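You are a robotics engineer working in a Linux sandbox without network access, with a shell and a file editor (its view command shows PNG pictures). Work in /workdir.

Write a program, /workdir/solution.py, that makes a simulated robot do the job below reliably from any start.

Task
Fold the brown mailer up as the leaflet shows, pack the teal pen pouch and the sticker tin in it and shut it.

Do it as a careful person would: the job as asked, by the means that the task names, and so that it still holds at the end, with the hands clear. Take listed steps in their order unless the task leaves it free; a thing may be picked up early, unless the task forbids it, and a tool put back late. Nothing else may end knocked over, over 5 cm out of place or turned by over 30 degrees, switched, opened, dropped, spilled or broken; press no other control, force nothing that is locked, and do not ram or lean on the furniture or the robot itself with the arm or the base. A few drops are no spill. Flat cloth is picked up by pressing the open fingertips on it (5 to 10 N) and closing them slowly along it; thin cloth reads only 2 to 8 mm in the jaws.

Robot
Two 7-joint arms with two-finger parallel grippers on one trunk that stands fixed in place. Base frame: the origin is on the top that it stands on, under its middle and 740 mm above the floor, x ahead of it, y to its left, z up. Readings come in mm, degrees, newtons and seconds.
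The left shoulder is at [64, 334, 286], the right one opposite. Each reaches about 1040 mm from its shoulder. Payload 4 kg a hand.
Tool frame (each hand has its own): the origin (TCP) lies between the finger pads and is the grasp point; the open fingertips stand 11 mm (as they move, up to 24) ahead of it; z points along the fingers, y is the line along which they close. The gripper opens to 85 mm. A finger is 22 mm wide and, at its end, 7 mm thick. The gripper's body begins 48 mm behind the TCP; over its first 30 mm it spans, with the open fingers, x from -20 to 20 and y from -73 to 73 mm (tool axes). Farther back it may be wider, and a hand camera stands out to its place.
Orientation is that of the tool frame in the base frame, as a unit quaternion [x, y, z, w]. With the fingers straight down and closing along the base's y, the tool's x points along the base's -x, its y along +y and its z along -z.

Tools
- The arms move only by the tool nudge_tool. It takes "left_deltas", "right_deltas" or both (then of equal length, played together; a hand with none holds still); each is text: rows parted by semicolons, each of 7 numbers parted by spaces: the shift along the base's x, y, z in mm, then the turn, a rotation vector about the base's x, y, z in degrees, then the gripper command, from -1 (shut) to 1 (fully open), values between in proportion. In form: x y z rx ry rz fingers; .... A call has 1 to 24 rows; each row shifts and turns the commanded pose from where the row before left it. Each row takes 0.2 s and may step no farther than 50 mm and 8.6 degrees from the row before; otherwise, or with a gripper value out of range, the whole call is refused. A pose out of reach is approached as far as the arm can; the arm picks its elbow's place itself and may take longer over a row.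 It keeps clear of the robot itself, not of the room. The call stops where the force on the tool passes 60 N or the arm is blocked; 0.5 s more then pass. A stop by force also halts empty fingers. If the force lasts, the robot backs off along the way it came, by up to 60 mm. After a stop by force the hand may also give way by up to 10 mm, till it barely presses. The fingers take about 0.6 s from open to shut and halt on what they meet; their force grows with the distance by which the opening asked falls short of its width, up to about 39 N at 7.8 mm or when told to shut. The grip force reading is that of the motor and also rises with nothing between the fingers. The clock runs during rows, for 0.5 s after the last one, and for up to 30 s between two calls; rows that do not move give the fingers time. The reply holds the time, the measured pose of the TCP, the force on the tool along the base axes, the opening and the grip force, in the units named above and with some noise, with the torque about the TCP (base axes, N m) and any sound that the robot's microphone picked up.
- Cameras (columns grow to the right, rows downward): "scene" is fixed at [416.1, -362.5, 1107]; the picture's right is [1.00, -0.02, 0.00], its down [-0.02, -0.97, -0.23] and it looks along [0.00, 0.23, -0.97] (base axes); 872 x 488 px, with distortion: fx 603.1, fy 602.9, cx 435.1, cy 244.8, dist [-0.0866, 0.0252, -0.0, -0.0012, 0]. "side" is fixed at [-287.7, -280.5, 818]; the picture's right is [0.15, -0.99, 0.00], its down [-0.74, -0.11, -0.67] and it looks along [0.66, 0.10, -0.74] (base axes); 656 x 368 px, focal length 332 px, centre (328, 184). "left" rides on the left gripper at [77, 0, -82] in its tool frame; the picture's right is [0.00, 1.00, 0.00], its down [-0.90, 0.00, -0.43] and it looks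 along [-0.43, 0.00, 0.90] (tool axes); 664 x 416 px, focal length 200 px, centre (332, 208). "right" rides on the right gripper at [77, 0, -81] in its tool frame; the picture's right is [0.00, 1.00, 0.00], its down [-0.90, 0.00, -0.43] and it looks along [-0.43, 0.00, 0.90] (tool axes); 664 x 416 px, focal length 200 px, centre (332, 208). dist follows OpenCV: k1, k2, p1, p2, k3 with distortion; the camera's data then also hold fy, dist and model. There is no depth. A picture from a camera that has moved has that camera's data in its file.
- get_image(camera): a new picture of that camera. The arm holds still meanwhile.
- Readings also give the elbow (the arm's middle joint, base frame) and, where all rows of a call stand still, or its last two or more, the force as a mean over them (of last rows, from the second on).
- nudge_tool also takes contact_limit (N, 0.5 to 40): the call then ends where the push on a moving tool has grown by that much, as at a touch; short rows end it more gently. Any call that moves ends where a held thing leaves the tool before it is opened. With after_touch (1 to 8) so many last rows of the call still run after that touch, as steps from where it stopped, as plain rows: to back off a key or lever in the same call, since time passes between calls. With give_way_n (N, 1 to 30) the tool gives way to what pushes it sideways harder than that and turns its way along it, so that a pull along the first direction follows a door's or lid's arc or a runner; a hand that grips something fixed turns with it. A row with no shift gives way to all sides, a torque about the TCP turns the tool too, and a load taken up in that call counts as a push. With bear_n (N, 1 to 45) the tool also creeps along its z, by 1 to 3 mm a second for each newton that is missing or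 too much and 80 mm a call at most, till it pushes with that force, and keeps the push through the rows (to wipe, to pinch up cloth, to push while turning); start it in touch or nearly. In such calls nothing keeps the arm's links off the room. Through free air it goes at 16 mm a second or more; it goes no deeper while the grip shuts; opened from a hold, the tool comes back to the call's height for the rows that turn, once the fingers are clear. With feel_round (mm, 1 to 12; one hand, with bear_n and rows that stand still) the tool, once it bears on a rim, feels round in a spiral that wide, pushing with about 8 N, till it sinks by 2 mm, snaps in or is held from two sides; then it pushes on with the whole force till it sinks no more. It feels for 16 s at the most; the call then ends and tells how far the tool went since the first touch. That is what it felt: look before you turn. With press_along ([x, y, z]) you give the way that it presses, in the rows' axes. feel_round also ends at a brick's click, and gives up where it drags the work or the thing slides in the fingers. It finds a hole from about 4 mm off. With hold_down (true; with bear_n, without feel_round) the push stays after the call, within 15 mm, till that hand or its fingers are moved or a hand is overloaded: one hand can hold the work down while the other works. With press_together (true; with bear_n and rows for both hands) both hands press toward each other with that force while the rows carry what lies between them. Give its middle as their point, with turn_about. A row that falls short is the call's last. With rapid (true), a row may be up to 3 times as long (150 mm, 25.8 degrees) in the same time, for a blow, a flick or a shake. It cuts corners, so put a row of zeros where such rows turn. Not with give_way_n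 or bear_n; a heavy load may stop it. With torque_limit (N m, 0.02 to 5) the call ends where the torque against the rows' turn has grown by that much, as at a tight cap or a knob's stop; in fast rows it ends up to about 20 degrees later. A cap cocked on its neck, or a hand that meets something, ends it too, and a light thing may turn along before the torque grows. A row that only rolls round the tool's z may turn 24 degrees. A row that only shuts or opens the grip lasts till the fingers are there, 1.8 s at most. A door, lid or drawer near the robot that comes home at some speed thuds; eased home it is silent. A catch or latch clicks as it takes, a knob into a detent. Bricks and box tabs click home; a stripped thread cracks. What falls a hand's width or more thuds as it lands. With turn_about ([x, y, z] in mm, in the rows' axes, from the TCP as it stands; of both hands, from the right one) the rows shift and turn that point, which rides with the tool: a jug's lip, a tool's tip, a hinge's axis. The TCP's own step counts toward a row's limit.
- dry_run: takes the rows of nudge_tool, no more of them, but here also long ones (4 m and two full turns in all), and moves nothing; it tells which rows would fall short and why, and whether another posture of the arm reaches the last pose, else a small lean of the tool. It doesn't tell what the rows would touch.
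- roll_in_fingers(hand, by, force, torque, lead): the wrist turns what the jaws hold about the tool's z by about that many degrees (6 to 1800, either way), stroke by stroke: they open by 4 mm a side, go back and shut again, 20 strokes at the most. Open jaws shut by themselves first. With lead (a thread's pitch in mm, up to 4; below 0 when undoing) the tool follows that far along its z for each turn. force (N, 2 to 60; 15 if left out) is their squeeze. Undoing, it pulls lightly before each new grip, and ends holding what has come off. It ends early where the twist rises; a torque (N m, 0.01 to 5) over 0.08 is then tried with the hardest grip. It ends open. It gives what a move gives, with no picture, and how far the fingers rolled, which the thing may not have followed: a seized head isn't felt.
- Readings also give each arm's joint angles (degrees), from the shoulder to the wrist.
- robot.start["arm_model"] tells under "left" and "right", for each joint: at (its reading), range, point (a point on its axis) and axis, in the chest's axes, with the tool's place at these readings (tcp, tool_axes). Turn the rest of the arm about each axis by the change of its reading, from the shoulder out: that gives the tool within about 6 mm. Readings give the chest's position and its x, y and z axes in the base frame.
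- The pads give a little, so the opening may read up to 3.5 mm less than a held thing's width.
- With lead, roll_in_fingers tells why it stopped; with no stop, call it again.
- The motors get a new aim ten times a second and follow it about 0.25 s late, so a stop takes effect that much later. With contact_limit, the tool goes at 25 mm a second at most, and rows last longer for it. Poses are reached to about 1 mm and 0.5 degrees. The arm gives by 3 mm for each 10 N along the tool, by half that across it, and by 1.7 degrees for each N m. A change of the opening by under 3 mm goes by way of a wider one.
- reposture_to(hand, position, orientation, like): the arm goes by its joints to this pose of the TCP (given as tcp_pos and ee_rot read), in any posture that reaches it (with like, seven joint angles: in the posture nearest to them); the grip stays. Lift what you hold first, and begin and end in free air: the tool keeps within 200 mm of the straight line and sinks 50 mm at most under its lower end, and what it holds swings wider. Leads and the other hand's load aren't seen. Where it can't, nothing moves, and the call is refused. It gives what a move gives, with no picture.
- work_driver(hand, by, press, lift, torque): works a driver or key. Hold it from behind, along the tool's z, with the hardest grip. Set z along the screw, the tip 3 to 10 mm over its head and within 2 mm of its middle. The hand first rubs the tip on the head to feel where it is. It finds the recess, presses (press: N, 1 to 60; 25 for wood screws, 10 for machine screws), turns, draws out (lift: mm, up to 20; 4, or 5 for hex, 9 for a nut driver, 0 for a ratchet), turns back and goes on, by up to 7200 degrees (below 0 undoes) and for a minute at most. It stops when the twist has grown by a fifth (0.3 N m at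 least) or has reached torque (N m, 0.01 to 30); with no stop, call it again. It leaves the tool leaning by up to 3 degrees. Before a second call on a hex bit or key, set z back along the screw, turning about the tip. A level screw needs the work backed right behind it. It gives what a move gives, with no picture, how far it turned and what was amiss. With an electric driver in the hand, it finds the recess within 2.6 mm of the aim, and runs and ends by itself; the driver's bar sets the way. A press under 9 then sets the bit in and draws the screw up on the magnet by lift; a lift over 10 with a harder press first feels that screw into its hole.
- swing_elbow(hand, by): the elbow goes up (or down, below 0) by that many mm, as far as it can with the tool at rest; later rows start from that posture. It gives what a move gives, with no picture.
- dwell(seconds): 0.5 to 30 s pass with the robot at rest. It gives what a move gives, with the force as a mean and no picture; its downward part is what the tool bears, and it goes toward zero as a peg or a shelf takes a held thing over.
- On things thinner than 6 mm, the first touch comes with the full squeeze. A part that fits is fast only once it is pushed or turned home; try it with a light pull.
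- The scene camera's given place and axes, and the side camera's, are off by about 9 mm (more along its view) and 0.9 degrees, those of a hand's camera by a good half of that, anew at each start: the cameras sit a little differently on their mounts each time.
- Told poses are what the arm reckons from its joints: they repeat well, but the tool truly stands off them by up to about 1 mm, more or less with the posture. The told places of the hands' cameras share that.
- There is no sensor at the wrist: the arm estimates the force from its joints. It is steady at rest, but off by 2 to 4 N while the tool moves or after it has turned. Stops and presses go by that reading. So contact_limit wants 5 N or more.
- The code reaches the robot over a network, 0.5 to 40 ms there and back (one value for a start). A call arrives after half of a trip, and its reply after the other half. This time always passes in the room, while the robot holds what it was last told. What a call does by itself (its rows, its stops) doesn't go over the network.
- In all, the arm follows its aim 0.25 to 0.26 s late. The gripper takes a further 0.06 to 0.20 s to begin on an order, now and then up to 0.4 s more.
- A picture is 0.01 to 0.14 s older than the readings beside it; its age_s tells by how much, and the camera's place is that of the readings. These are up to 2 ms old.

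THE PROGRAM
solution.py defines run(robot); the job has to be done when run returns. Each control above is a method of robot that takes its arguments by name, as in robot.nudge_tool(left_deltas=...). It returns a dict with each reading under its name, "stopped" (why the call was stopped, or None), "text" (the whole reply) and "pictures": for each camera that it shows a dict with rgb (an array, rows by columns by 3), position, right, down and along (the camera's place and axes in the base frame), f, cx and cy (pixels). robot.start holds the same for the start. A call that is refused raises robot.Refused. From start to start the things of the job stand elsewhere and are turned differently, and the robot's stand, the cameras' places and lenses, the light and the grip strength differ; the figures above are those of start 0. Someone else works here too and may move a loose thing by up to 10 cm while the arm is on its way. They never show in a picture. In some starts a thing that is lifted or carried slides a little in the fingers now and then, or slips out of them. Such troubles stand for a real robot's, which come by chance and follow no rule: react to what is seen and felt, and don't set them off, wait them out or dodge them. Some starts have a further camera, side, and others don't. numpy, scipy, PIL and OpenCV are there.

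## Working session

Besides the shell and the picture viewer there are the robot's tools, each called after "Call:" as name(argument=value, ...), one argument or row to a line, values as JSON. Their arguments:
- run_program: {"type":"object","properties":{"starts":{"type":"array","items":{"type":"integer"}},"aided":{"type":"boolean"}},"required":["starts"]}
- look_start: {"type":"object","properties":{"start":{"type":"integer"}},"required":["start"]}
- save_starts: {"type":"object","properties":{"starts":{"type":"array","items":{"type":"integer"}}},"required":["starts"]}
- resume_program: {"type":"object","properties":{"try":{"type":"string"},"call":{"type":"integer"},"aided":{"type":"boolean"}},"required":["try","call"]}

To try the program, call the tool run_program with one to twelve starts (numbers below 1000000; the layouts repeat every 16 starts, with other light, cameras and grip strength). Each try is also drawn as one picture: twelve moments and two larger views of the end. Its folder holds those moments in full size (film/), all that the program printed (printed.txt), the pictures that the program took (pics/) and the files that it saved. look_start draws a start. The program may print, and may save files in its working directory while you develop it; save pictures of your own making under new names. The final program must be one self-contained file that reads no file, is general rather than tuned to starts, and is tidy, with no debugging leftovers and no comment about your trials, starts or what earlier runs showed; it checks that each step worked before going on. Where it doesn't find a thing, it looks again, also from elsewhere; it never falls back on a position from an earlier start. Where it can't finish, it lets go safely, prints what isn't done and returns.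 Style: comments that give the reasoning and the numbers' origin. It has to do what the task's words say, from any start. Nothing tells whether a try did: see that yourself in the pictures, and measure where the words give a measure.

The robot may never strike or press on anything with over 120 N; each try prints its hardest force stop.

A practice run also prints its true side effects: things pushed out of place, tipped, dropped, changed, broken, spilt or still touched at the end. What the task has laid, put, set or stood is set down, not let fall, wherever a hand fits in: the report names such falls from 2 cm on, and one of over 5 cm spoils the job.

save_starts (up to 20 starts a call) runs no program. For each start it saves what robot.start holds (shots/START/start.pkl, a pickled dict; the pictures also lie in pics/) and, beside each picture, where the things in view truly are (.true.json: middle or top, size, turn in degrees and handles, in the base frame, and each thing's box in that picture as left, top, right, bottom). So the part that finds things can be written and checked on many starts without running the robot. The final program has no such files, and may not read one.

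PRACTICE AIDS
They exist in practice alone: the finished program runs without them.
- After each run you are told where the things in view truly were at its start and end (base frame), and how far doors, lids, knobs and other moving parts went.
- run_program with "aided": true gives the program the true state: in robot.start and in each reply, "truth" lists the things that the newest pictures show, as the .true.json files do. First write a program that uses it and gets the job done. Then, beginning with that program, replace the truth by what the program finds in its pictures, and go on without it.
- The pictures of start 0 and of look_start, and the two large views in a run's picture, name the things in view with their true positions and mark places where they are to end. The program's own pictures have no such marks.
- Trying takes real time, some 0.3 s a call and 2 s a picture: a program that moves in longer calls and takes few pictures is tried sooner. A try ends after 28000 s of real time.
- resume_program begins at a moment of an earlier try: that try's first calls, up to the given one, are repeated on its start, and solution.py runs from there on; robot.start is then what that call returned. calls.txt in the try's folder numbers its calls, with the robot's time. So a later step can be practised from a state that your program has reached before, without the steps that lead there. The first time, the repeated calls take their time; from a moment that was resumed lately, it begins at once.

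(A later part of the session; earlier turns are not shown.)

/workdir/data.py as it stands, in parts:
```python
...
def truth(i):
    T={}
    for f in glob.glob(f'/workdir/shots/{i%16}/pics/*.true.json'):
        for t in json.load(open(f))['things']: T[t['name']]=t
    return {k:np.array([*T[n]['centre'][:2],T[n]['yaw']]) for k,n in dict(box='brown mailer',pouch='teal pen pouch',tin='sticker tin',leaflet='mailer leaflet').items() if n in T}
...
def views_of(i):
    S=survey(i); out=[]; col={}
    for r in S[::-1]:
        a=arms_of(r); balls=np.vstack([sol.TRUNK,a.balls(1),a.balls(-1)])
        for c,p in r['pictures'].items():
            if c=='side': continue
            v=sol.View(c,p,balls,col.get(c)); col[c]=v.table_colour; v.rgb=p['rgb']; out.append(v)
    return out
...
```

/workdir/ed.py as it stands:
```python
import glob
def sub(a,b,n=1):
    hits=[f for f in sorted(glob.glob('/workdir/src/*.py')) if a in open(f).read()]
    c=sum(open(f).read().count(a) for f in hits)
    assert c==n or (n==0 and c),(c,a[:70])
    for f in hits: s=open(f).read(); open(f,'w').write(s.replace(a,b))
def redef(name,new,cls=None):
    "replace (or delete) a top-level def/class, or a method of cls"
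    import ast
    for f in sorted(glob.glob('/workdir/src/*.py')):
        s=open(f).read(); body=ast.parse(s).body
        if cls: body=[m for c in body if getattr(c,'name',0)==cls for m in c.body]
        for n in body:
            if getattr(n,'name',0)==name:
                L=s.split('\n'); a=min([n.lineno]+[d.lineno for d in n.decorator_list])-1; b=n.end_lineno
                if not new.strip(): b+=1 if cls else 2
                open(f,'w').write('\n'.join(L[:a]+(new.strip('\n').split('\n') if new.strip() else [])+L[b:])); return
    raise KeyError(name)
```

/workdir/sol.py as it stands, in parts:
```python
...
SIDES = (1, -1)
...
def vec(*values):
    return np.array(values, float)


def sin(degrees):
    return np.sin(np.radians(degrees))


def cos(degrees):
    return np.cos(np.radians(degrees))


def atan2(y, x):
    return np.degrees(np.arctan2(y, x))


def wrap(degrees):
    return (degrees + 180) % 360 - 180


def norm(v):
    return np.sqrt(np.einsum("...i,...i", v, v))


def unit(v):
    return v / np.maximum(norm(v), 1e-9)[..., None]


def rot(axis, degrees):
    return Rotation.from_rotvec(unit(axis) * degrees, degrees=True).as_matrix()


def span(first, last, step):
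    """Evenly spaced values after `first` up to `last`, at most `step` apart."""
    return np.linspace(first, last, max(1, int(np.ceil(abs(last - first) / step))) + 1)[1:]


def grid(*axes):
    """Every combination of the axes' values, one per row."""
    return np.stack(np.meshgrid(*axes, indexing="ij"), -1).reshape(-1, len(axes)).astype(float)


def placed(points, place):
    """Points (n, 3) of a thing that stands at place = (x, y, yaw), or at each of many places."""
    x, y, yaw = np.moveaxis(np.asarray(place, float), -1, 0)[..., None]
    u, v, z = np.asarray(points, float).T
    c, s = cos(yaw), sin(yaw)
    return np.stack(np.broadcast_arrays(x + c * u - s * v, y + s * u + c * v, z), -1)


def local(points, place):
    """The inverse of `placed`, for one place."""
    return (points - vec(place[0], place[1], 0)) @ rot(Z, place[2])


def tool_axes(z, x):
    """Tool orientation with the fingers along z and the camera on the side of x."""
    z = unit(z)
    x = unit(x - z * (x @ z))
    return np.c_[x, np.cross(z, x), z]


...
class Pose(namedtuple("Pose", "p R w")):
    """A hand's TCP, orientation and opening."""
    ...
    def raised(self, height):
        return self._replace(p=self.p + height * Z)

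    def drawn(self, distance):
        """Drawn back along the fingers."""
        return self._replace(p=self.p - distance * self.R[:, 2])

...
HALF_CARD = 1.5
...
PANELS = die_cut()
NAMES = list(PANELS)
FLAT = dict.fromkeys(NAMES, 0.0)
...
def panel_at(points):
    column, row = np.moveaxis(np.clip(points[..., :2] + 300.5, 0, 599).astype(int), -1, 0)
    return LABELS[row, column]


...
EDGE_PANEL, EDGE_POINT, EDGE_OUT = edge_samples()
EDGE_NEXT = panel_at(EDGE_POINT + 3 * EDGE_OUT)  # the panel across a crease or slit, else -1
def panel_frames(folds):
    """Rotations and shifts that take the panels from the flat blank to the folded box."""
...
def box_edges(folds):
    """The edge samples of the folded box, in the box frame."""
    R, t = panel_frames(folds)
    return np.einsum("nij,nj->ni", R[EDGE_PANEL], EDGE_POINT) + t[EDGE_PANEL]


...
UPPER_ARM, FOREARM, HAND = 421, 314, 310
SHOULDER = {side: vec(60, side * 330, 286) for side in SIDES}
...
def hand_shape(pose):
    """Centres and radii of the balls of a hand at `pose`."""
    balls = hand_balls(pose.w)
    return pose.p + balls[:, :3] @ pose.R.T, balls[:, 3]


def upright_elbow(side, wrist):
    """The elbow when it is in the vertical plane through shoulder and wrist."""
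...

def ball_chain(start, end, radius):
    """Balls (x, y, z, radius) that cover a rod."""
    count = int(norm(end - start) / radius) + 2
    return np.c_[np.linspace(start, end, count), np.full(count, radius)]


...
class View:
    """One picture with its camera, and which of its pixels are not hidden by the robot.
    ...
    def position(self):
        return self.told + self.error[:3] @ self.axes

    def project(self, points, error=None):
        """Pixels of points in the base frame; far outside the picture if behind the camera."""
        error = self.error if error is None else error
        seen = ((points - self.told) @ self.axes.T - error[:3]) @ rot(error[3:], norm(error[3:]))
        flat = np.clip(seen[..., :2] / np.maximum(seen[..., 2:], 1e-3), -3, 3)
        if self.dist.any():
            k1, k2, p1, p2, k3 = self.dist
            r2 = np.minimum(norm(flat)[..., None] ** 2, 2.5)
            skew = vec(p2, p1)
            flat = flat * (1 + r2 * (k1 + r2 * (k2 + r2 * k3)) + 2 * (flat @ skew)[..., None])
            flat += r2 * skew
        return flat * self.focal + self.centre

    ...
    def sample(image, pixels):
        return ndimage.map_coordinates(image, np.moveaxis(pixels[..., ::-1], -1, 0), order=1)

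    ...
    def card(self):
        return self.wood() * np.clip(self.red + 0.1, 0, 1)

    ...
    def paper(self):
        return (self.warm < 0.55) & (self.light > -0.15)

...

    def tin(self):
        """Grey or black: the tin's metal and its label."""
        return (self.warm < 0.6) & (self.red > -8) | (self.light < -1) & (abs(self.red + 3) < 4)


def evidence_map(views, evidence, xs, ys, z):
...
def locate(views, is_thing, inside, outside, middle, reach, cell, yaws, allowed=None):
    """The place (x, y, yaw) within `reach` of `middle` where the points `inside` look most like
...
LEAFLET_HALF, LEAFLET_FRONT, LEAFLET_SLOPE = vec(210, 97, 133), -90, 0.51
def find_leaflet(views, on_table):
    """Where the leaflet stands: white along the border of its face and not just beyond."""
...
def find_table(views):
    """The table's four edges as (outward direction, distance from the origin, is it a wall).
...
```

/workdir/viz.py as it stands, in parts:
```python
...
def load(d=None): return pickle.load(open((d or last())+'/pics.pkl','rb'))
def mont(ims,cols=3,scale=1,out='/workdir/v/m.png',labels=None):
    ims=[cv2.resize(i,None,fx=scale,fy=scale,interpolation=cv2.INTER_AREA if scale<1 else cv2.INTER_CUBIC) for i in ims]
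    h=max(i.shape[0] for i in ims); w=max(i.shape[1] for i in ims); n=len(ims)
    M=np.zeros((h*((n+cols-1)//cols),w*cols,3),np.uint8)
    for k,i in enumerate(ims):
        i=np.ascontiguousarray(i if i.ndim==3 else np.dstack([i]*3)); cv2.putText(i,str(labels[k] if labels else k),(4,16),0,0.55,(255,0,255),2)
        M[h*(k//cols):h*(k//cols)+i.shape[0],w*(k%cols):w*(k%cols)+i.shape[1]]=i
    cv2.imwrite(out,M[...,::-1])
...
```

View /workdir/v/m.png

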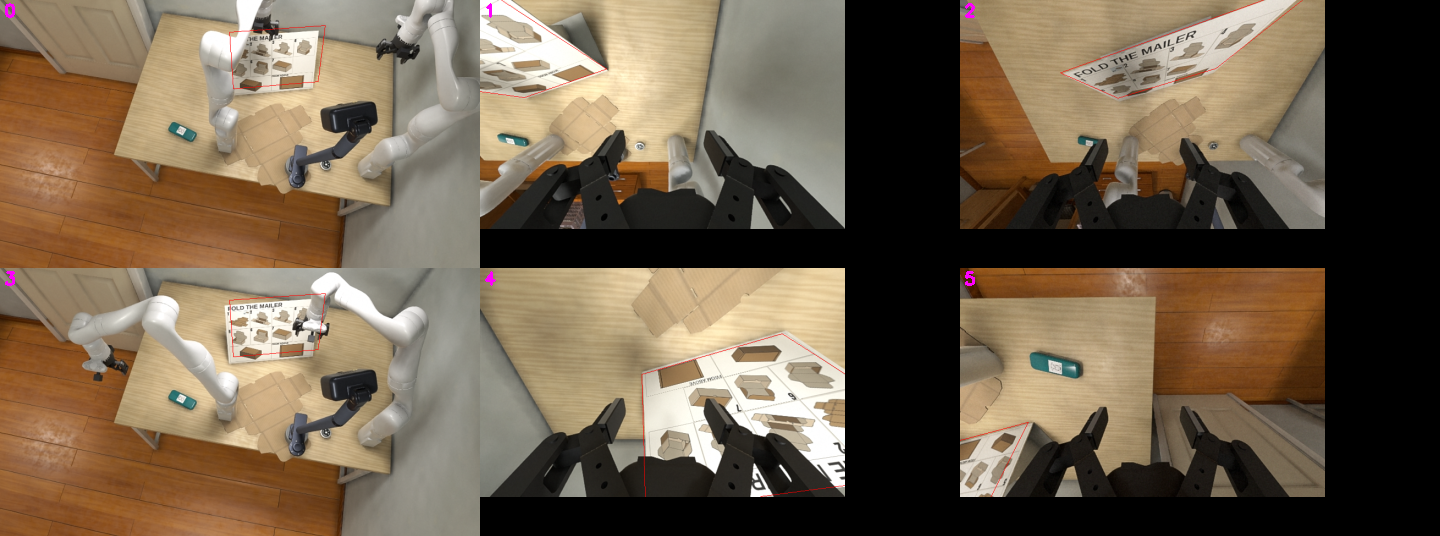

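```bash
cd /workdir && cat > src/45_track.py <<'E'
# ---------------------------------------------------------------------------- measuring the box

EDGE_IS_CREASE = EDGE_NEXT == np.array(
    [NAMES.index(panel.parent) if panel.parent else -2 for panel in PANELS.values()])[EDGE_PANEL]
EDGE_IS_CUT = ~EDGE_IS_CREASE & np.array(
    [beyond < 0 or PANELS[NAMES[beyond]].parent != NAMES[own]
     for own, beyond in zip(EDGE_PANEL, EDGE_NEXT)])


def carried_by(name):
    """The numbers of a panel and of all that hang on it."""
    children = [child for child in NAMES if PANELS[child].parent == name]
    return sum(map(carried_by, children), [NAMES.index(name)])


class Outline:
    """The edges of the box that a view should show: where, and which way is out of the card."""

    def __init__(self, view, place, folds, panels=None):
        R, t = panel_frames(folds)
        bent = np.array([abs(folds[name]) > 25 for name in NAMES])[EDGE_PANEL]
        wanted = EDGE_IS_CUT | EDGE_IS_CREASE & bent
        index = np.flatnonzero(wanted if panels is None else wanted & np.isin(EDGE_PANEL, panels))
        own, points = EDGE_PANEL[index], box_edges(folds)[index]
        camera = local(view.position, place)
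        outward, face = np.einsum("nij,nj->ni", R[own], EDGE_OUT[index]), R[own, :, 2]
        across = unit(np.cross(np.cross(face, outward), points - camera))
        across *= np.sign((across * outward).sum(1))[:, None]
        # Of the two corners of a cut edge, the outer one in the picture bounds the card.
        corner = HALF_CARD * face * np.sign((face * across).sum(1))[:, None]
        points = points + corner

        # Follow each line of sight in each panel's flat frame to see whether the panel is in it.
        start = np.einsum("pji,pj->pi", R, camera - t)[:, None]
        sight = (points + across - camera) @ R
        part = (HALF_CARD - start[..., 2]) / (sight[..., 2] + 1e-9)
        numbers = np.arange(len(NAMES))[:, None]
        hidden = (panel_at(start + part[..., None] * sight) == numbers) & (numbers != own)
        hidden &= (part > 0) & (part < 1 - 4 / norm(sight))

        pixels = view.project(placed(points, place))
        shown = ~hidden.any(0) & (view.sample(view.free, pixels) > 0.99)
        self.view, self.index, self.corner = view, index[shown], corner[shown]
        self.pixels = pixels[shown]
        self.normal = unit(view.project(placed(points + across, place)) - pixels)[shown]
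        along = view.project(placed(points + np.cross(face, outward), place)) - pixels
        self.along = unit(along[shown])
        self.normal = unit(self.normal - self.along * (self.normal * self.along).sum(1)[:, None])
        # Creases are rounded, and edges seen end on fill few pixels: both count for less.
        self.weight = np.where(EDGE_IS_CUT[self.index], 1, 0.5) * np.minimum(norm(along[shown]) * 2, 1)

    def offsets(self, edges, place, error):
        """How many pixels outward the edges move if the box or the camera is changed."""
        pixels = self.view.project(placed(edges[self.index] + self.corner, place), error)
        return ((pixels - self.pixels) * self.normal).sum(1)

    def match(self, sigma):
        """For each edge, the offset of the nearest step in the picture that has card on its
        inner side, and how well (0 to 1) that step agrees within about `sigma` pixels."""
        view = self.view
        steps = np.arange(-np.ceil(2.5 * sigma) - 4, np.ceil(2.5 * sigma) + 5)
        pixels = (self.pixels[:, None, None] + steps[:, None, None] * self.normal[:, None, None]
                  + vec(-3, -1.5, 0, 1.5, 3)[:, None] * self.along[:, None, None])
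        red, light, free = (view.sample(c, pixels).mean(2) for c in (view.red, view.light, view.free))
        red_step, light_step = (3.4 * ndimage.gaussian_filter1d(c, 0.8, order=1, mode="nearest")
                                for c in (red, light))
        # Colour is noisy in the dark; the wood's grain stays under a step of 0.2 in brightness.
        strength = np.hypot(red_step * np.exp(np.minimum(light, 0)), light_step / 0.3)
        before, peak, after = strength[:, 2:-4], strength[:, 3:-3], strength[:, 4:-2]
        tallest = ndimage.maximum_filter1d(strength, 5)[:, 3:-3]
        where = steps[3:-3] + np.clip((after - before) / (4 * peak - 2 * (before + after) + 1e-6), -1, 1)
        vote = (peak >= tallest) * np.clip(2.5 * peak - 0.75, 0, 1) * (free[:, :-6] * free[:, 6:] > 0.9)
        vote *= np.clip(2 * np.maximum(red[:, 1:-5], red[:, 2:-4]), 0, 1)
        vote *= np.exp(-0.5 * (where / sigma) ** 2)
        best = np.arange(len(vote)), vote.argmax(1)
        return where[best], vote[best]


def agreement(views, place, folds, panels=None, sigma=1.5):
    """How many of the expected edges the pictures bear out, and how many are expected."""
    outlines = [Outline(view, place, folds, panels) for view in views]
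    return (sum(outline.match(sigma)[1] @ outline.weight for outline in outlines),
            sum(outline.weight.sum() for outline in outlines))


def fit_box(views, place, folds, free=(), cameras=(), sigmas=(4, 3, 2, 1.4, 1, 1)):
    """Least squares on the edges for the box's place, the creases `free` and the mounting
    errors of `cameras`, which are left in their views. Edges are sought ever more narrowly."""
    errors = {view.camera: view.error for view in views}
    state = np.concatenate([place, [folds[name] for name in free], *(errors[c] for c in cameras)])
    first = 3 + len(free)
    # What is known beforehand; the mounts' spreads are those of the robot's description.
    prior = np.r_[state[:first], np.zeros(6 * len(cameras))]
    spread = np.concatenate([(20, 20, 8), np.full(len(free), 6), *(
        vec(3, 3, 4, 0.3, 0.3, 0.3) * (2 if camera == "scene" else 1) for camera in cameras)])

    def unpack(values):
        return (values[:3], {**folds, **dict(zip(free, values[3:first]))},
                {**errors, **dict(zip(cameras, values[first:].reshape(-1, 6)))})

    for sigma in sigmas:
        outlines = [Outline(view, place, folds) for view in views]
        miss, vote = map(np.concatenate, zip(*(outline.match(sigma) for outline in outlines)))
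        weight = vote * np.concatenate([outline.weight for outline in outlines])
        slopes = []
        for nudge in np.eye(len(state)) * 0.1:
            new_place, new_folds, new_errors = unpack(state + nudge)
            edges = box_edges(new_folds)
            slopes.append(np.concatenate([
                o.offsets(edges, new_place, new_errors[o.view.camera]) for o in outlines]) / 0.1)
        slopes = np.array(slopes)
        state = state + np.linalg.solve(slopes * weight @ slopes.T + np.diag(spread ** -2.0),
                                        slopes * weight @ miss + (prior - state) / spread ** 2)
        place, folds, errors = unpack(state)
        for view in views:
            view.error = errors[view.camera]
    return place, folds


def scan_crease(views, place, folds, name, angles):
    """The one of `angles` at which the pictures best bear out a panel's edges."""
    def support(angle):
        found, expected = agreement(views, place, {**folds, name: angle}, carried_by(name), 2.5)
        return found - 0.35 * expected - 0.02 * abs(angle - folds[name])

    return float(max(angles, key=support))


def likely_places(views, place, folds, reach, turn, count):
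    """A few places within `reach` and `turn` of `place` where the box's edges fall on steps of
    the right direction in the pictures."""
    shifts = np.arange(-reach, reach + 1, 4)
    axes = place[0] + shifts, place[1] + shifts, place[2] + np.arange(-turn, turn + 1, 2)
    places = grid(*axes)
    score = np.zeros(len(places))
    for view in views:
        outline = Outline(view, place, folds)
        slopes = [np.array(np.gradient(cv2.GaussianBlur(c, (0, 0), 1.2))) * 4.2 * scale for c, scale
                  in ((view.red, np.exp(np.minimum(view.light, 0))), (view.light, 1 / 0.3))]
        direction = np.round(atan2(*outline.normal.T[::-1]) / 30) % 6
        points = box_edges(folds)[outline.index] + outline.corner
        for k in range(6):
            strength = np.hypot(*(sin(30 * k) * down + cos(30 * k) * right for down, right in slopes))
            steps = np.float32(np.clip(2.5 * strength - 1, 0, 1) * np.clip(4 * view.red, 0, 1))
            steps = cv2.GaussianBlur(steps, (0, 0), 1.5) - 0.7 * cv2.GaussianBlur(steps, (0, 0), 10)
            steps *= view.free
            for point, weight in zip(points[direction == k][::2], outline.weight[direction == k][::2]):
                score += weight * view.sample(steps, view.project(placed([point], places)[:, 0]))
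    peaks = ndimage.maximum_filter(score.reshape(list(map(len, axes))), 5).ravel() == score
    return places[peaks][np.argsort(-score[peaks])[:count]]


E
python3 - <<'E'
from ed import *
sub("(self.warm < 0.55) & (self.light > -0.15)","(self.warm < 0.6) * np.clip((self.light + 0.8) / 0.7, 0, 1)")
E
cat >> data.py <<'E'
def overlay(v,place,folds,k=2):
    o=sol.Outline(v,place,folds); m,q=o.match(1.5); im=cv2.resize(v.rgb,None,fx=k,fy=k,interpolation=cv2.INTER_CUBIC)
    for p,g in zip(o.pixels,q): cv2.circle(im,tuple(np.int32(((p+.5)*k-.5)*16)),20,(0,255,0) if g>.4 else (255,0,0),-1,cv2.LINE_AA,4)
    return im
REF={'back wall':(0,56.6),'front wall':(0,-56.6),'left outer wall':(-98.3,0),'right outer wall':(98.3,0)}
def fine_truth(things,flat=False):
    T={t['name'].replace('brown mailer ',''):t for t in things}; t=T['brown mailer']; ref=dict(REF)
    if flat: ref.update({'left wall top':(-161.3,0),'right wall top':(161.3,0),'left inner wall':(-168.1,0),'right inner wall':(168.1,0),'lid':(0,119.5),'tuck flap':(0,228.3)})
    A=np.array([(0,0)]+[ref[k] for k in ref if k in T])@[1,1j]; B=np.array([t['centre'][:2]]+[T[k]['pivot'][:2] for k in ref if k in T])@[1,1j]
    r=((B-B.mean())*np.conj(A-A.mean())).sum()+3300*np.exp(1j*np.radians(t['yaw'])); r/=abs(r); c=B.mean()-r*A.mean(); return np.array([c.real,c.imag,np.degrees(np.angle(r))])
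def start_truth(i): return fine_truth([t for f in glob.glob(f'/workdir/shots/{i%16}/pics/*.true.json') for t in json.load(open(f))['things']],True)
E
./mk; cat > t2.py <<'E'
from sol import *; from data import *; import time
R=pickle.load(open('rooms.pkl','rb')); xs=np.arange(-250,250,.5); ys=np.arange(-135,300,.5); acc=0;n=1e-3; g=grid(ys,xs,[2.5])[:,[1,0,2]]
for i in range(16):
    V=views_of(i); t0=time.time(); p,f=fit_box(V,R[i]['box'],FLAT,cameras=('scene','left','right'),sigmas=(8,6,4,3,2,1.4,1,1)); a=agreement(V,p,FLAT)
    print(i,p-start_truth(i),'%.2f of %d'%(a[0]/a[1],a[1]),V[0].error,V[1].error,'%.1f'%(time.time()-t0))
    for v in V:
        px=v.project(placed(g,p)); w=v.sample(v.free,px)*(v.focal[0]/v.position[2])**3*(abs(v.sample(v.red,px))<2.5); acc=acc+w*np.array([v.sample(v.red,px),v.sample(v.light,px)]); n=n+w
A=(acc/n).reshape(2,len(ys),len(xs)); ims=[]
for k,im in enumerate((A[0]*140+60,A[1]*700+150)):
    im=np.dstack([np.uint8(np.clip(im,0,255))]*3)
    if k==0:
        for q in EDGE_POINT[EDGE_IS_CUT]: cv2.circle(im,(int(round((q[0]+250)*2)),int(round((q[1]+135)*2))),1,(255,0,0),-1)
    ims.append(im)
viz.mont(ims,2,.95)
E
python3 t2.py
```

```text
0 [-0.7 -0.4 -0.1] 0.73 of 1560 [-6.9  3.8 -0.7 -0.4 -0.3 -0.2] [2.3 2.4 5.3 0.3 0.6 0.5] 0.6
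1 [0.2 0.8 0.2] 0.72 of 1143 [-1.8  0.4 -6.2 -0.7 -0.9 -0.1] [ 1.2  2.3  1.3  0.  -0.5  0.1] 0.5
2 [-0.2 -0.4 -0.1] 0.78 of 986 [ 4.2 -3.6 -0.6  1.4  0.1  0.9] [ 0.8 -1.1  5.   0.2 -0.1 -0.1] 0.4
3 [0.1 0.9 0.1] 0.74 of 959 [-0.2  9.   1.3 -0.6  0.7 -1.3] [ 6.6 -5.6  6.2  0.6 -0.2  0.1] 0.5
4 [ 0.3  1.3 -0.1] 0.72 of 1226 [-2.7  5.2 -4.9  1.1  0.1 -0.6] [ 0.6 -3.2  5.6 -0.1 -0.3 -0.3] 0.5
5 [ 1.3  1.4 -0. ] 0.80 of 1222 [-3.   5.9 19.9 -0.6  0.5 -1.1] [ 2.9 -0.8 10.5 -0.2 -0.2 -0.2] 0.5
6 [0.2 0.4 0. ] 0.72 of 1220 [  8.5   6.4 -12.1   0.7  -0.9  -0.3] [ 5.3 -1.6  3.9 -0.6 -0.3 -0.4] 0.5
7 [ 1.7  0.7 -0. ] 0.71 of 992 [-6.8  4.  22.1 -0.1 -0.7 -0.2] [ 1.   1.2 -4.3 -0.4 -0.4  0.1] 0.4
8 [-0.3  1.3 -0.1] 0.70 of 1172 [-2.9  7.3  4.2 -0.2 -0.8 -0.3] [ -1.   -0.4 -10.1  -0.3  -0.2  -0.1] 0.5
9 [-1.5  0.1  0.1] 0.52 of 1000 [ 0.3 -5.   1.   0.4  0.2  0.4] [ 4.2 -0.8  2.7  0.1  0.2 -0.2] 0.4
10 [ 1.7  0.3 -0.1] 0.73 of 939 [ 0.3 -0.3 -0.1 -0.  -0.5  1. ] [-0.4 -0.8 -0.7 -0.1  0.3  0.3] 0.6
11 [ 0.6 -0.2 -0. ] 0.74 of 1063 [ 3.3 -2.8 14.6  0.1  0.2  1.2] [ 4.2 -4.8  4.8  0.  -0.4  0.1] 0.5
12 [ 0.2 -1.2 -0. ] 0.72 of 936 [-7.6  6.5 -1.6  0.  -0.5  1.1] [-2.1 -0.3 -6.9  0.6  0.1 -0.2] 0.4
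13 [ 0.9 -0.2  0. ] 0.72 of 1086 [-1.9  3.  -3.9 -1.2  0.  -0.4] [-1.1 -0.4 -5.1  0.1 -0.3  0.3] 0.4
14 [-1.7 -0.8  0.2] 0.67 of 739 [  2.3   1.3 -13.9   1.    0.7   0.5] [-2.9  5.  -3.6  0.2  0.2 -0.3] 0.6
15 [-0.2  0.7 -0.2] 0.71 of 1203 [ 4.3 -2.5  6.7  0.4 -0.1  0.5] [ 0.2 -2.9  5.   0.2  0.1 -0.1] 0.7
```

View /workdir/v/m.png

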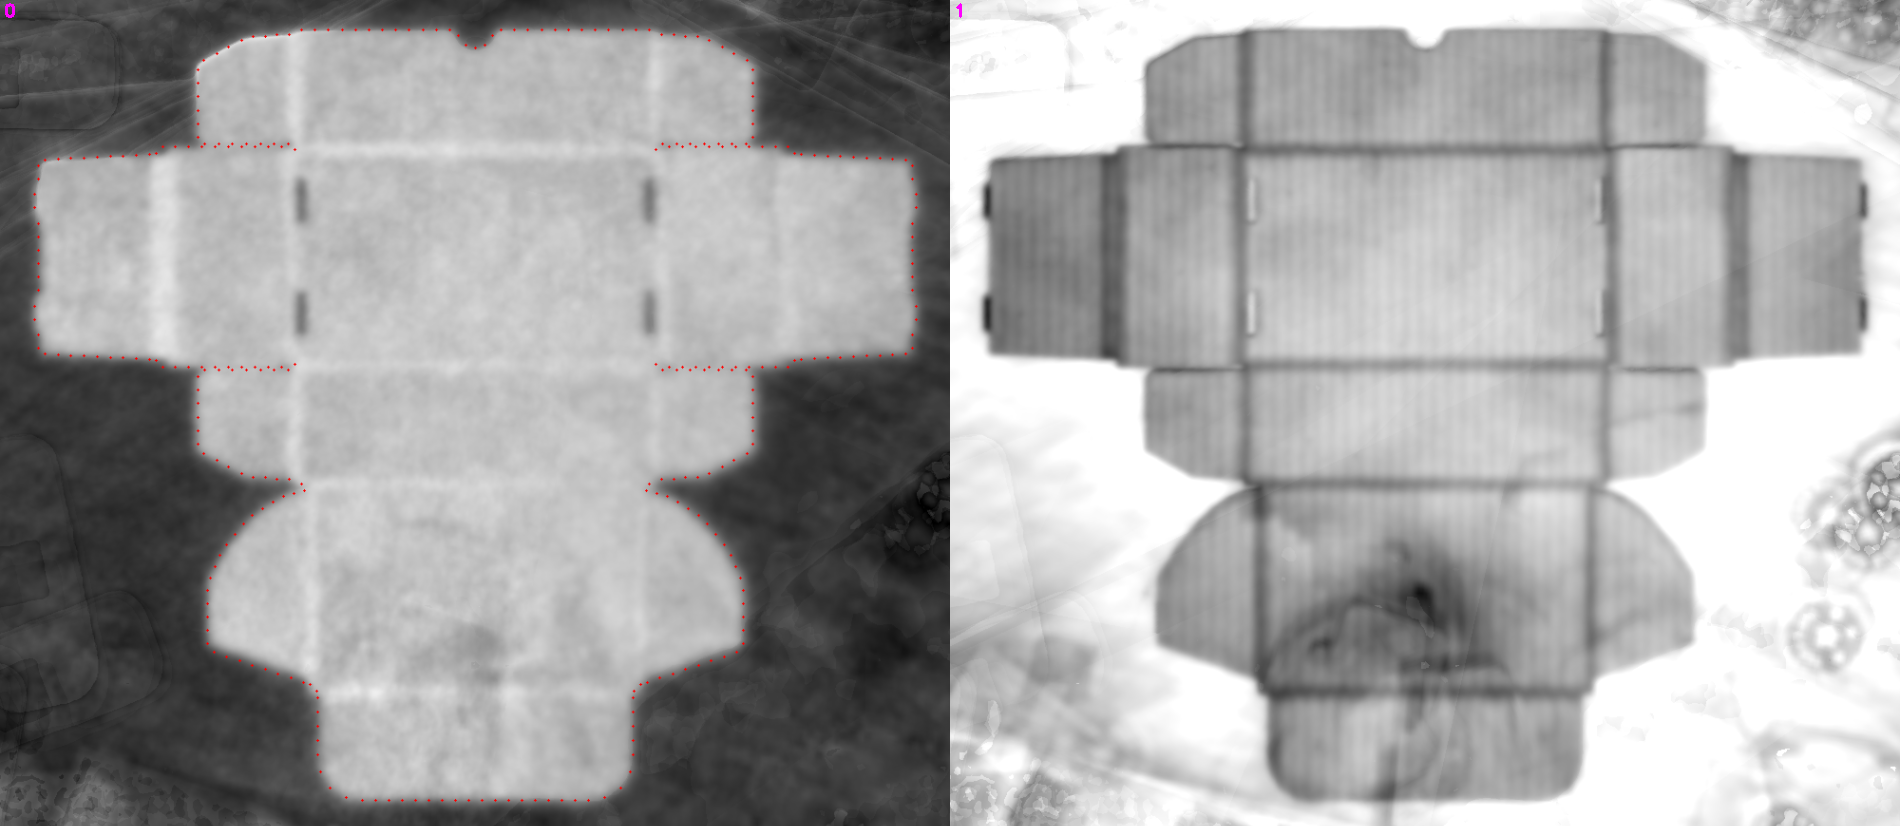

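```bash
cd /workdir && python3 - <<'E'
from ed import *
redef('fit_box','''
class Mounts:
    """How each camera sits off its told pose (see View.error), and how surely that is known.
    The first spreads are those of the robot's description; the flat blank is the test chart."""

    def __init__(self):
        self.errors = np.zeros(6 * len(CAMERAS))
        self.certainty = np.diag(np.kron((2, 1, 1), (3, 3, 6, 0.3, 0.3, 0.3)) ** -2.0)

    def apply(self, views):
        for view in views:
            view.error = self.errors.reshape(-1, 6)[CAMERAS.index(view.camera)]


def fit_box(views, place, folds, free=(), mounts=None, sigmas=(4, 3, 2, 1.4, 1, 1)):
    """Least squares on the edges for the box's place and the creases `free`; `mounts`, if
    given, are improved along with them. The edges are sought ever more narrowly."""
    first = 3 + len(free)
    prior = state = np.r_[place, [folds[name] for name in free], mounts.errors if mounts else []]
    certainty = np.diag(np.r_[20, 20, np.full(len(state) - 2, 6.0)] ** -2)
    if mounts:
        certainty[first:, first:] = mounts.certainty

    def unpack(values):
        if mounts:
            mounts.errors = values[first:]
            mounts.apply(views)
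        return values[:3], {**folds, **dict(zip(free, values[3:first]))}

    for sigma in sigmas:
        outlines = [Outline(view, *unpack(state)) for view in views]
        miss, vote = map(np.concatenate, zip(*(outline.match(sigma) for outline in outlines)))
        weight = vote * np.concatenate([outline.weight for outline in outlines])
        slopes = []
        for nudge in 0.1 * np.eye(len(state)):
            nudged_place, nudged_folds = unpack(state + nudge)
            edges = box_edges(nudged_folds)
            slopes.append(np.concatenate([o.offsets(edges, nudged_place) for o in outlines]))
        slopes = np.array(slopes) / 0.1
        total = slopes * weight @ slopes.T + certainty
        state = state + np.linalg.solve(total, slopes * weight @ miss + certainty @ (prior - state))
    if mounts:
        mounts.certainty = np.linalg.inv(np.linalg.inv(total)[first:, first:])
    return unpack(state)
''')
sub("def offsets(self, edges, place, error):","def offsets(self, edges, place):")
sub("self.corner, place), error)","self.corner, place))")
sub("def project(self, points, error=None):","def project(self, points):")
sub("        error = self.error if error is None else error\n        seen = ((points - self.told) @ self.axes.T - error[:3]) @ rot(error[3:], norm(error[3:]))",
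    "        seen = (points - self.position) @ (self.axes.T @ rot(self.error[3:], norm(self.error[3:])))")
sub("def ball_chain(start",'CAMERAS = ("scene", "left", "right")\n\n\ndef ball_chain(start')
open('src/40_vision.py','a').write('''class Thing(namedtuple("Thing", "name width length corner height looks yaws")):
    """A flat thing with rounded corners. In its own frame x runs across it and y along it."""

    def outline(self, grow, z):
        """Points around it, `grow` outside its rim."""
        core = vec(self.width, self.length, 0) / 2 - self.corner * vec(1, 1, 0)
        angles = np.arange(5, 360, 10)
        outward = np.c_[cos(angles), sin(angles), 0 * angles]
        radius = self.corner + grow
        flanks = grid((-core[0] - radius, core[0] + radius), np.arange(-core[1], core[1], 6), [0])
        return np.vstack([np.sign(outward) * core + radius * outward, flanks]) + z * Z

    def balls(self):
        """Balls (x, y, z, radius) that cover it."""
        end = (self.length - self.width) / 2 * Y
        return ball_chain(self.height / 2 * Z - end, self.height / 2 * Z + end, self.width / 2)

    def find(self, views, middle, reach, base=0, yaws=None, allowed=None):
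        """Its place and score (see `locate`), if it lies at the height `base`."""
        top = base + self.height - 2
        inside = np.vstack([self.outline(grow, top) for grow in (-2, -5, -8, -11)])
        outside = np.vstack([self.outline(grow, top) for grow in (3, 6, 10, 14)])
        yaws = self.yaws if yaws is None else yaws
        place, _ = locate(views, self.looks, inside, outside, middle, reach + self.length, 4,
                          yaws, lambda points: (norm(points[:, :2] - middle[:2]) < reach)
                          & (allowed(points) if allowed else True))
        return locate(views, self.looks, inside, outside, place, self.length / 2 + 30, 1,
                      place[2] + (np.arange(-5, 6) if len(self.yaws) > 1 else vec(0)))


POUCH = Thing("pen pouch", 52, 135, 18, 22, View.teal, range(0, 180, 6))
TIN = Thing("sticker tin", 50, 50, 25, 17, View.tin, range(1))


''')
redef('tin','''
    def tin(self):
        """Grey, and better still black: the tin's rim and its label."""
        return (self.warm < 0.6) * (self.red > -8) * np.clip(0.4 - self.light, 0.2, 1)
''','View')
E
cat > src/50_plan.py <<'E'
# ---------------------------------------------------------------------------- planning

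def squeeze(margin, wanted):
    """The cost of a small margin: nothing at `wanted` or more, 1 when none is left."""
    return np.maximum(1 - margin / wanted, 0) ** 3


def least_gap(centres, radii, balls):
    """The least distance from the balls (..., n) to the balls (x, y, z, radius)."""
    gaps = norm(centres[..., None, :] - balls[:, :3]) - balls[:, 3]
    return (gaps.min(-1) - radii).min(-1)


def arm_line(side, centres):
    """Points along the links of an arm whose hand has these ball centres."""
    wrist = centres[..., -1, :]
    elbow = upright_elbow(side, wrist)
    return np.concatenate([centres[..., -5:-1, :], np.linspace(wrist, elbow, 5, axis=-2),
                           np.linspace(elbow, SHOULDER[side], 6, axis=-2)], -2)


def arm_balls(side, pose):
    """Balls that cover an arm with its hand at `pose` and its elbow up."""
    centres, radii = hand_shape(pose)
    links = arm_line(side, centres)[4:]
    return np.vstack([np.c_[centres, radii], np.c_[links, np.full(len(links), 55)]])


class Room:
    """What stays put: the table, the walls, the leaflet and the robot's trunk."""

    def __init__(self, views):
        self.edges = find_table(views)
        self.leaflet, _ = find_leaflet(views, self.on_table)

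    def on_table(self, points):
        """How far inside the table's edges points are."""
        return np.min([limit - points[..., :2] @ outward for outward, limit, _ in self.edges], 0)

    def wall_gap(self, points):
        return np.min([limit + (0 if wall else 1000) - points[..., :2] @ outward
                       for outward, limit, wall in self.edges], 0)

    def gap(self, points):
        """How far points are from anything that stays put, the table top apart."""
        near = local(points, self.leaflet)
        stand = norm(np.maximum(abs(near - LEAFLET_HALF * Z) - LEAFLET_HALF, 0))
        face = (LEAFLET_FRONT + LEAFLET_SLOPE * near[..., 2] - near[..., 1]) * 0.89
        z = points[..., 2]
        # The trunk's foot hovers: flat card slides under it.
        trunk = norm(points[..., :2]) - np.select([z < 4, z < 200], [-1000, 47], 25)
        columns = [norm(points[..., :2] - SHOULDER[side][:2]) - 47 for side in SIDES]
        return np.min([self.wall_gap(points), np.maximum(stand, face) - 5, trunk, *columns], 0)

    def strain(self, side, centres, radii):
        """How near an arm is to its limits or to the room (see `squeeze`), for hands given by
        their balls (..., n). The joints' limits are those of the arm model: the elbow keeps
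        the wrist 243 from the shoulder, the wrist bends by 117 and rolls by 175. A straight
        wrist is avoided too, since the elbow swings out wide there."""
        wrist = centres[..., -1, :]
        fingers = unit(centres[..., -2, :] - wrist)
        camera = unit(centres[..., 8, :] - centres[..., 9, :])
        forearm = unit(wrist - upright_elbow(side, wrist))
        along = (forearm * fingers).sum(-1)
        bend = atan2(norm(np.cross(forearm, fingers)), along)
        outward = forearm - along[..., None] * fingers
        roll = atan2(norm(np.cross(outward, camera)), (outward * camera).sum(-1))
        reach = norm(wrist - SHOULDER[side])
        return (squeeze(reach - 245, 60) + squeeze(730 - reach, 50) + squeeze(117 - bend, 10)
                + squeeze(bend, 20) + squeeze(170 - roll, 30)
                + squeeze((self.gap(centres) - radii).min(-1), 30))

    def strain_at(self, side, pose, places):
        """`strain` for a pose in the frame of a thing, for each of the thing's places."""
        centres, radii = hand_shape(pose)
        return self.strain(side, placed(centres, places), radii)

    def misfit(self, card, places):
        """The cost of places for the box: `card` must be clear of the room, and the middle
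        line of the floor, on which the hands press, well on the table."""
        middle = placed([(-90, 0, 0), (90, 0, 0)], places)
        return (squeeze(self.gap(placed(card, places)).min(-1), 20)
                + squeeze(self.on_table(middle).min(-1) - 20, 40))

    def slide_path(self, card, start, goal):
        """Places, about 12 mm apart, along which the box can slide from start to goal: straight,
        or by way of the best of many places in between."""
        scale = vec(1, 1, 3)  # a degree moves the blank's rim by about 3 mm
        goal = np.r_[goal[:2], start[2] + wrap(goal[2] - start[2])]
        offsets = np.arange(-160, 161, 40)
        vias = (start + goal) / 2 + grid(offsets, offsets, np.arange(-60, 61, 15))
        parts = np.linspace(0, 1, 11)[1:, None, None]
        ways = np.concatenate([start + parts * (vias - start), vias + parts * (goal - vias)])
        cost = (squeeze(self.gap(placed(card, ways)).min(-1), 15)
                + squeeze(self.on_table(placed([card.mean(0)], ways))[..., 0] - 20, 30)).sum(0)
        via = vias[np.argmin(cost + (norm((vias - start) * scale) + norm((goal - vias) * scale)) / 200)]
        return np.array([start] + [a + part * (b - a) for a, b in ((start, via), (via, goal))
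                                   for part in span(0, 1, 12 / (norm((b - a) * scale) + 1))])

    def route(self, side, start, goal, others, load=None):
        """Poses that take a hand through free air from start to goal, clear of the balls `others`.
        Ways over several heights and with several detours are compared. A `load` (balls in
        the tool frame) is also kept low and over the table, in case it slips."""
        def swing(z):
            return rot(np.cross(-Z, z), atan2(norm(z[:2]), -z[2]))

        def yaw(pose):
            """Counted so that the camera never turns past its own shoulder, the last joint's stop."""
            heading = atan2(*(pose.drawn(HAND).p - SHOULDER[side])[1::-1])
            return heading + wrap(atan2(*(pose.R[:, 0] @ swing(pose.R[:, 2]))[1::-1]) - heading)

        first, last = yaw(start), yaw(goal)
        turning = abs(last - first) + 60 * norm(goal.R[:, 2] - start.R[:, 2])
        parts = span(0, 1, 1 / max(6, turning / 7.5, norm(goal.p - start.p) / 36))
        turns = [swing((1 - k) * start.R[:, 2] + k * goal.R[:, 2]) @ rot(Z, first + k * (last - first))
                 @ tool_axes(-Z, X) for k in parts]
        opening = start.w if load is not None else min(start.w, goal.w)

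        def way(height, detour):
            a, b = (pose.raised(max(0, height - pose.p[2])) for pose in (start, goal))
            rise, fall = a.p[2] - start.p[2], b.p[2] - goal.p[2]
            return ([start.raised(z) for z in span(0, rise, 36) if rise]
                    + [Pose(a.p + k * (b.p - a.p) + sin(180 * k) * detour, R, opening)
                       for k, R in zip(parts, turns)]
                    + [goal.raised(z) for z in span(fall, 0, 36)])

        def length(poses):
            return norm(np.diff([pose.p for pose in [start] + poses], axis=0)).sum() / 400

        detours = [0 * X] + [far * (cos(a) * X + sin(a) * Y) for far in (70, 170) for a in range(0, 360, 60)]
        best = np.inf, None
        for poses in sorted((way(height, detour) for height in (0, 90, 130, 180, 240, 300, 360)
                             for detour in detours), key=length):
            if length(poses) >= best[0]:
                break
            centres, radii = map(np.array, zip(*map(hand_shape, poses)))
            cost = self.strain(side, centres, radii) + 3 * squeeze(least_gap(centres, radii, others), 15)
            if load is not None:
                carried = np.array([pose.p + load[:, :3] @ pose.R.T for pose in poses])
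                cost += squeeze(least_gap(carried, load[:, 3], others) + 10, 15)
                cost += squeeze((self.gap(carried) - load[:, 3]).min(1), 20)
                cost += np.minimum(squeeze(self.on_table(carried).min(1) - 20, 40), 1)
            best = min(best, (length(poses) + cost.sum(), poses), key=lambda found: found[0])
        return best[1]


class Rehearsal:
    """Stands in for the Job while a stage is run dry, and notes the room that it takes."""

    def __init__(self, folds, holder):
        self.folds, self.holder = dict(folds), dict(holder)
        self.poses = list(holder.items())
        self.card = box_edges(folds)[::3]

    def move(self, paths, step=40, turn=8):
        for side, poses in paths.items():
            for pose in poses:
                if not any(s == side and norm(hand_shape(pose)[0] - hand_shape(known)[0]).max() < 35
                           for s, known in self.poses):
                    self.poses.append((side, pose))

    def reach(self, poses):
        self.move({side: [pose] for side, pose in poses.items()})

    def expect(self, folds):
        self.folds.update(folds)
        self.card = np.unique(np.vstack([self.card, box_edges(self.folds)[::3]]).round(), axis=0)

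    def skip(self, *_):
        return True

    pinch = press = let_go = wait = measure = clicked = skip

    def cost(self, room, places):
        """The stage's cost for each place of the box."""
        cost = room.misfit(self.card, places)
        fit = cost < 3
        strain = np.max([room.strain_at(side, pose, places[fit]) for side, pose in self.poses], 0)
        cost[fit] += strain
        return np.where(fit, cost, 1000)

    def footprint(self):
        """Balls for all that comes low enough to touch a thing lying on the table."""
        hands = [np.column_stack(hand_shape(pose)) for _, pose in self.poses]
        balls = np.vstack([np.c_[self.card, np.zeros(len(self.card))], *hands])
        return balls[balls[:, 2] - balls[:, 3] < 40]


E
./mk; cat > t2.py <<'E'
from sol import *; from data import *; import time
R=pickle.load(open('rooms.pkl','rb')); out={}
for i in range(16):
    V=views_of(i); t0=time.time(); M=Mounts(); p,f=fit_box(V,R[i]['box'],FLAT,mounts=M,sigmas=(8,6,4,3,2,1.4,1,1)); a=agreement(V,p,FLAT); room=Room(V); T=truth(i)
    al=lambda q:(room.on_table(q)>15)&(room.gap(q+10*Z)>15)
    A=[t.find(V,vec(250,0),950,allowed=al) for t in (POUCH,TIN)]; B=[t.find(V,vec(250,0),950,allowed=lambda q:al(q)&(norm(q[:,:2]-a[0][:2])>t.length+20)) for t,a in zip((POUCH,TIN),A)]
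    print(i,p-start_truth(i),'%.2f'%(a[0]/a[1]),room.leaflet-T.get('leaflet',0),[int(d) for n,d,w in room.edges],A[0][0]-T['pouch'],(A[1][0]-T['tin'])[:2],'%.2f/%.2f %.2f/%.2f'%(A[0][1],B[0][1],A[1][1],B[1][1]),'%.1f'%(time.time()-t0))
    out[i]=(room,p,A[0][0],A[1][0])
pickle.dump(out,open('rooms2.pkl','wb'))
E
python3 t2.py
```

```text
0 [-0.7 -0.4 -0.1] 0.73 [ 4. -5.  0.] [1048, 448, 239, 392] [ 2.5 -0.5  1. ] [-1. -1.] 0.70/0.18 0.63/0.24 3.8
1 [0.3 0.9 0.2] 0.72 [-188. -308.  100.] [392, 448, 448, 832] [  1.5   2.5 180. ] [0. 2.] 0.72/0.18 0.47/0.45 4.2
2 [-0.2 -0.4 -0.1] 0.78 [-4. -2.  0.] [832, 392, 448, 448] [ -3.5   0.5 179. ] [-3.  0.] 0.73/0.20 0.55/0.40 4.5
3 [0.  0.8 0.1] 0.74 [-196. -156.   84.] [392, 552, 423, 728] [  1.5   2.5 181. ] [-1.  3.] 0.76/0.21 0.56/0.25 3.9
4 [ 0.3  1.2 -0.1] 0.72 [-148. -196.   92.] [392, 552, 448, 728] [1.5 4.5 0. ] [1. 2.] 0.74/0.21 0.56/0.23 4.0
5 [ 1.3  1.3 -0. ] 0.80 [-196.   68.  100.] [392, 648, 448, 624] [ 4.5  5.5 -1. ] [1. 2.] 0.73/0.19 0.61/0.19 4.3
6 [0.2 0.3 0. ] 0.72 [-220.  -28.   76.] [344, 600, 503, 680] [  2.5   2.5 181. ] [0. 1.] 0.69/0.26 0.55/0.22 3.8
7 [ 1.7  0.7 -0. ] 0.71 [-228.  148.   96.] [344, 696, 495, 576] [4.5 3.5 0. ] [2. 0.] 0.75/0.18 0.57/0.32 3.9
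8 [-0.3  1.3 -0.1] 0.70 [-220.  -68.  104.] [344, 704, 504, 576] [ 2.5  4.5 -1. ] [0. 2.] 0.74/0.20 0.55/0.29 3.9
9 [-1.4  0.1  0.1] 0.52 [-180. -188.   84.] [384, 448, 463, 832] [  0.5   2.5 177. ] [-329.   16.] 0.39/0.20 0.36/0.34 4.6
10 [ 1.6  0.3 -0.1] 0.73 [-212.  -68.   96.] [400, 648, 447, 632] [  2.5   0.5 181. ] [1. 0.] 0.68/0.21 0.57/0.28 5.4
11 [ 0.6 -0.2 -0. ] 0.74 [-180. -300.  104.] [392, 448, 448, 832] [  1.5   2.5 181. ] [1. 0.] 0.74/0.19 0.62/0.39 5.6
12 [ 0.2 -1.2 -0. ] 0.71 [-172.  100.   92.] [392, 744, 447, 536] [  2.5   1.5 179. ] [0. 1.] 0.76/0.20 0.49/0.30 3.8
13 [ 0.9 -0.1  0. ] 0.72 [-188. -212.  100.] [392, 448, 448, 832] [  1.5   4.5 181. ] [2. 1.] 0.72/0.21 0.51/0.20 4.1
14 [-1.7 -1.   0.2] 0.67 [-2.  1.  1.] [744, 832, 96, 448] [-4.5 -2.5  0. ] [-109.  119.] 0.62/0.19 0.42/0.40 4.2
15 [-0.1  0.7 -0.2] 0.71 [-188.   76.   92.] [392, 656, 455, 632] [ 1.5  3.5 -1. ] [1. 2.] 0.78/0.20 0.52/0.22 3.9
```

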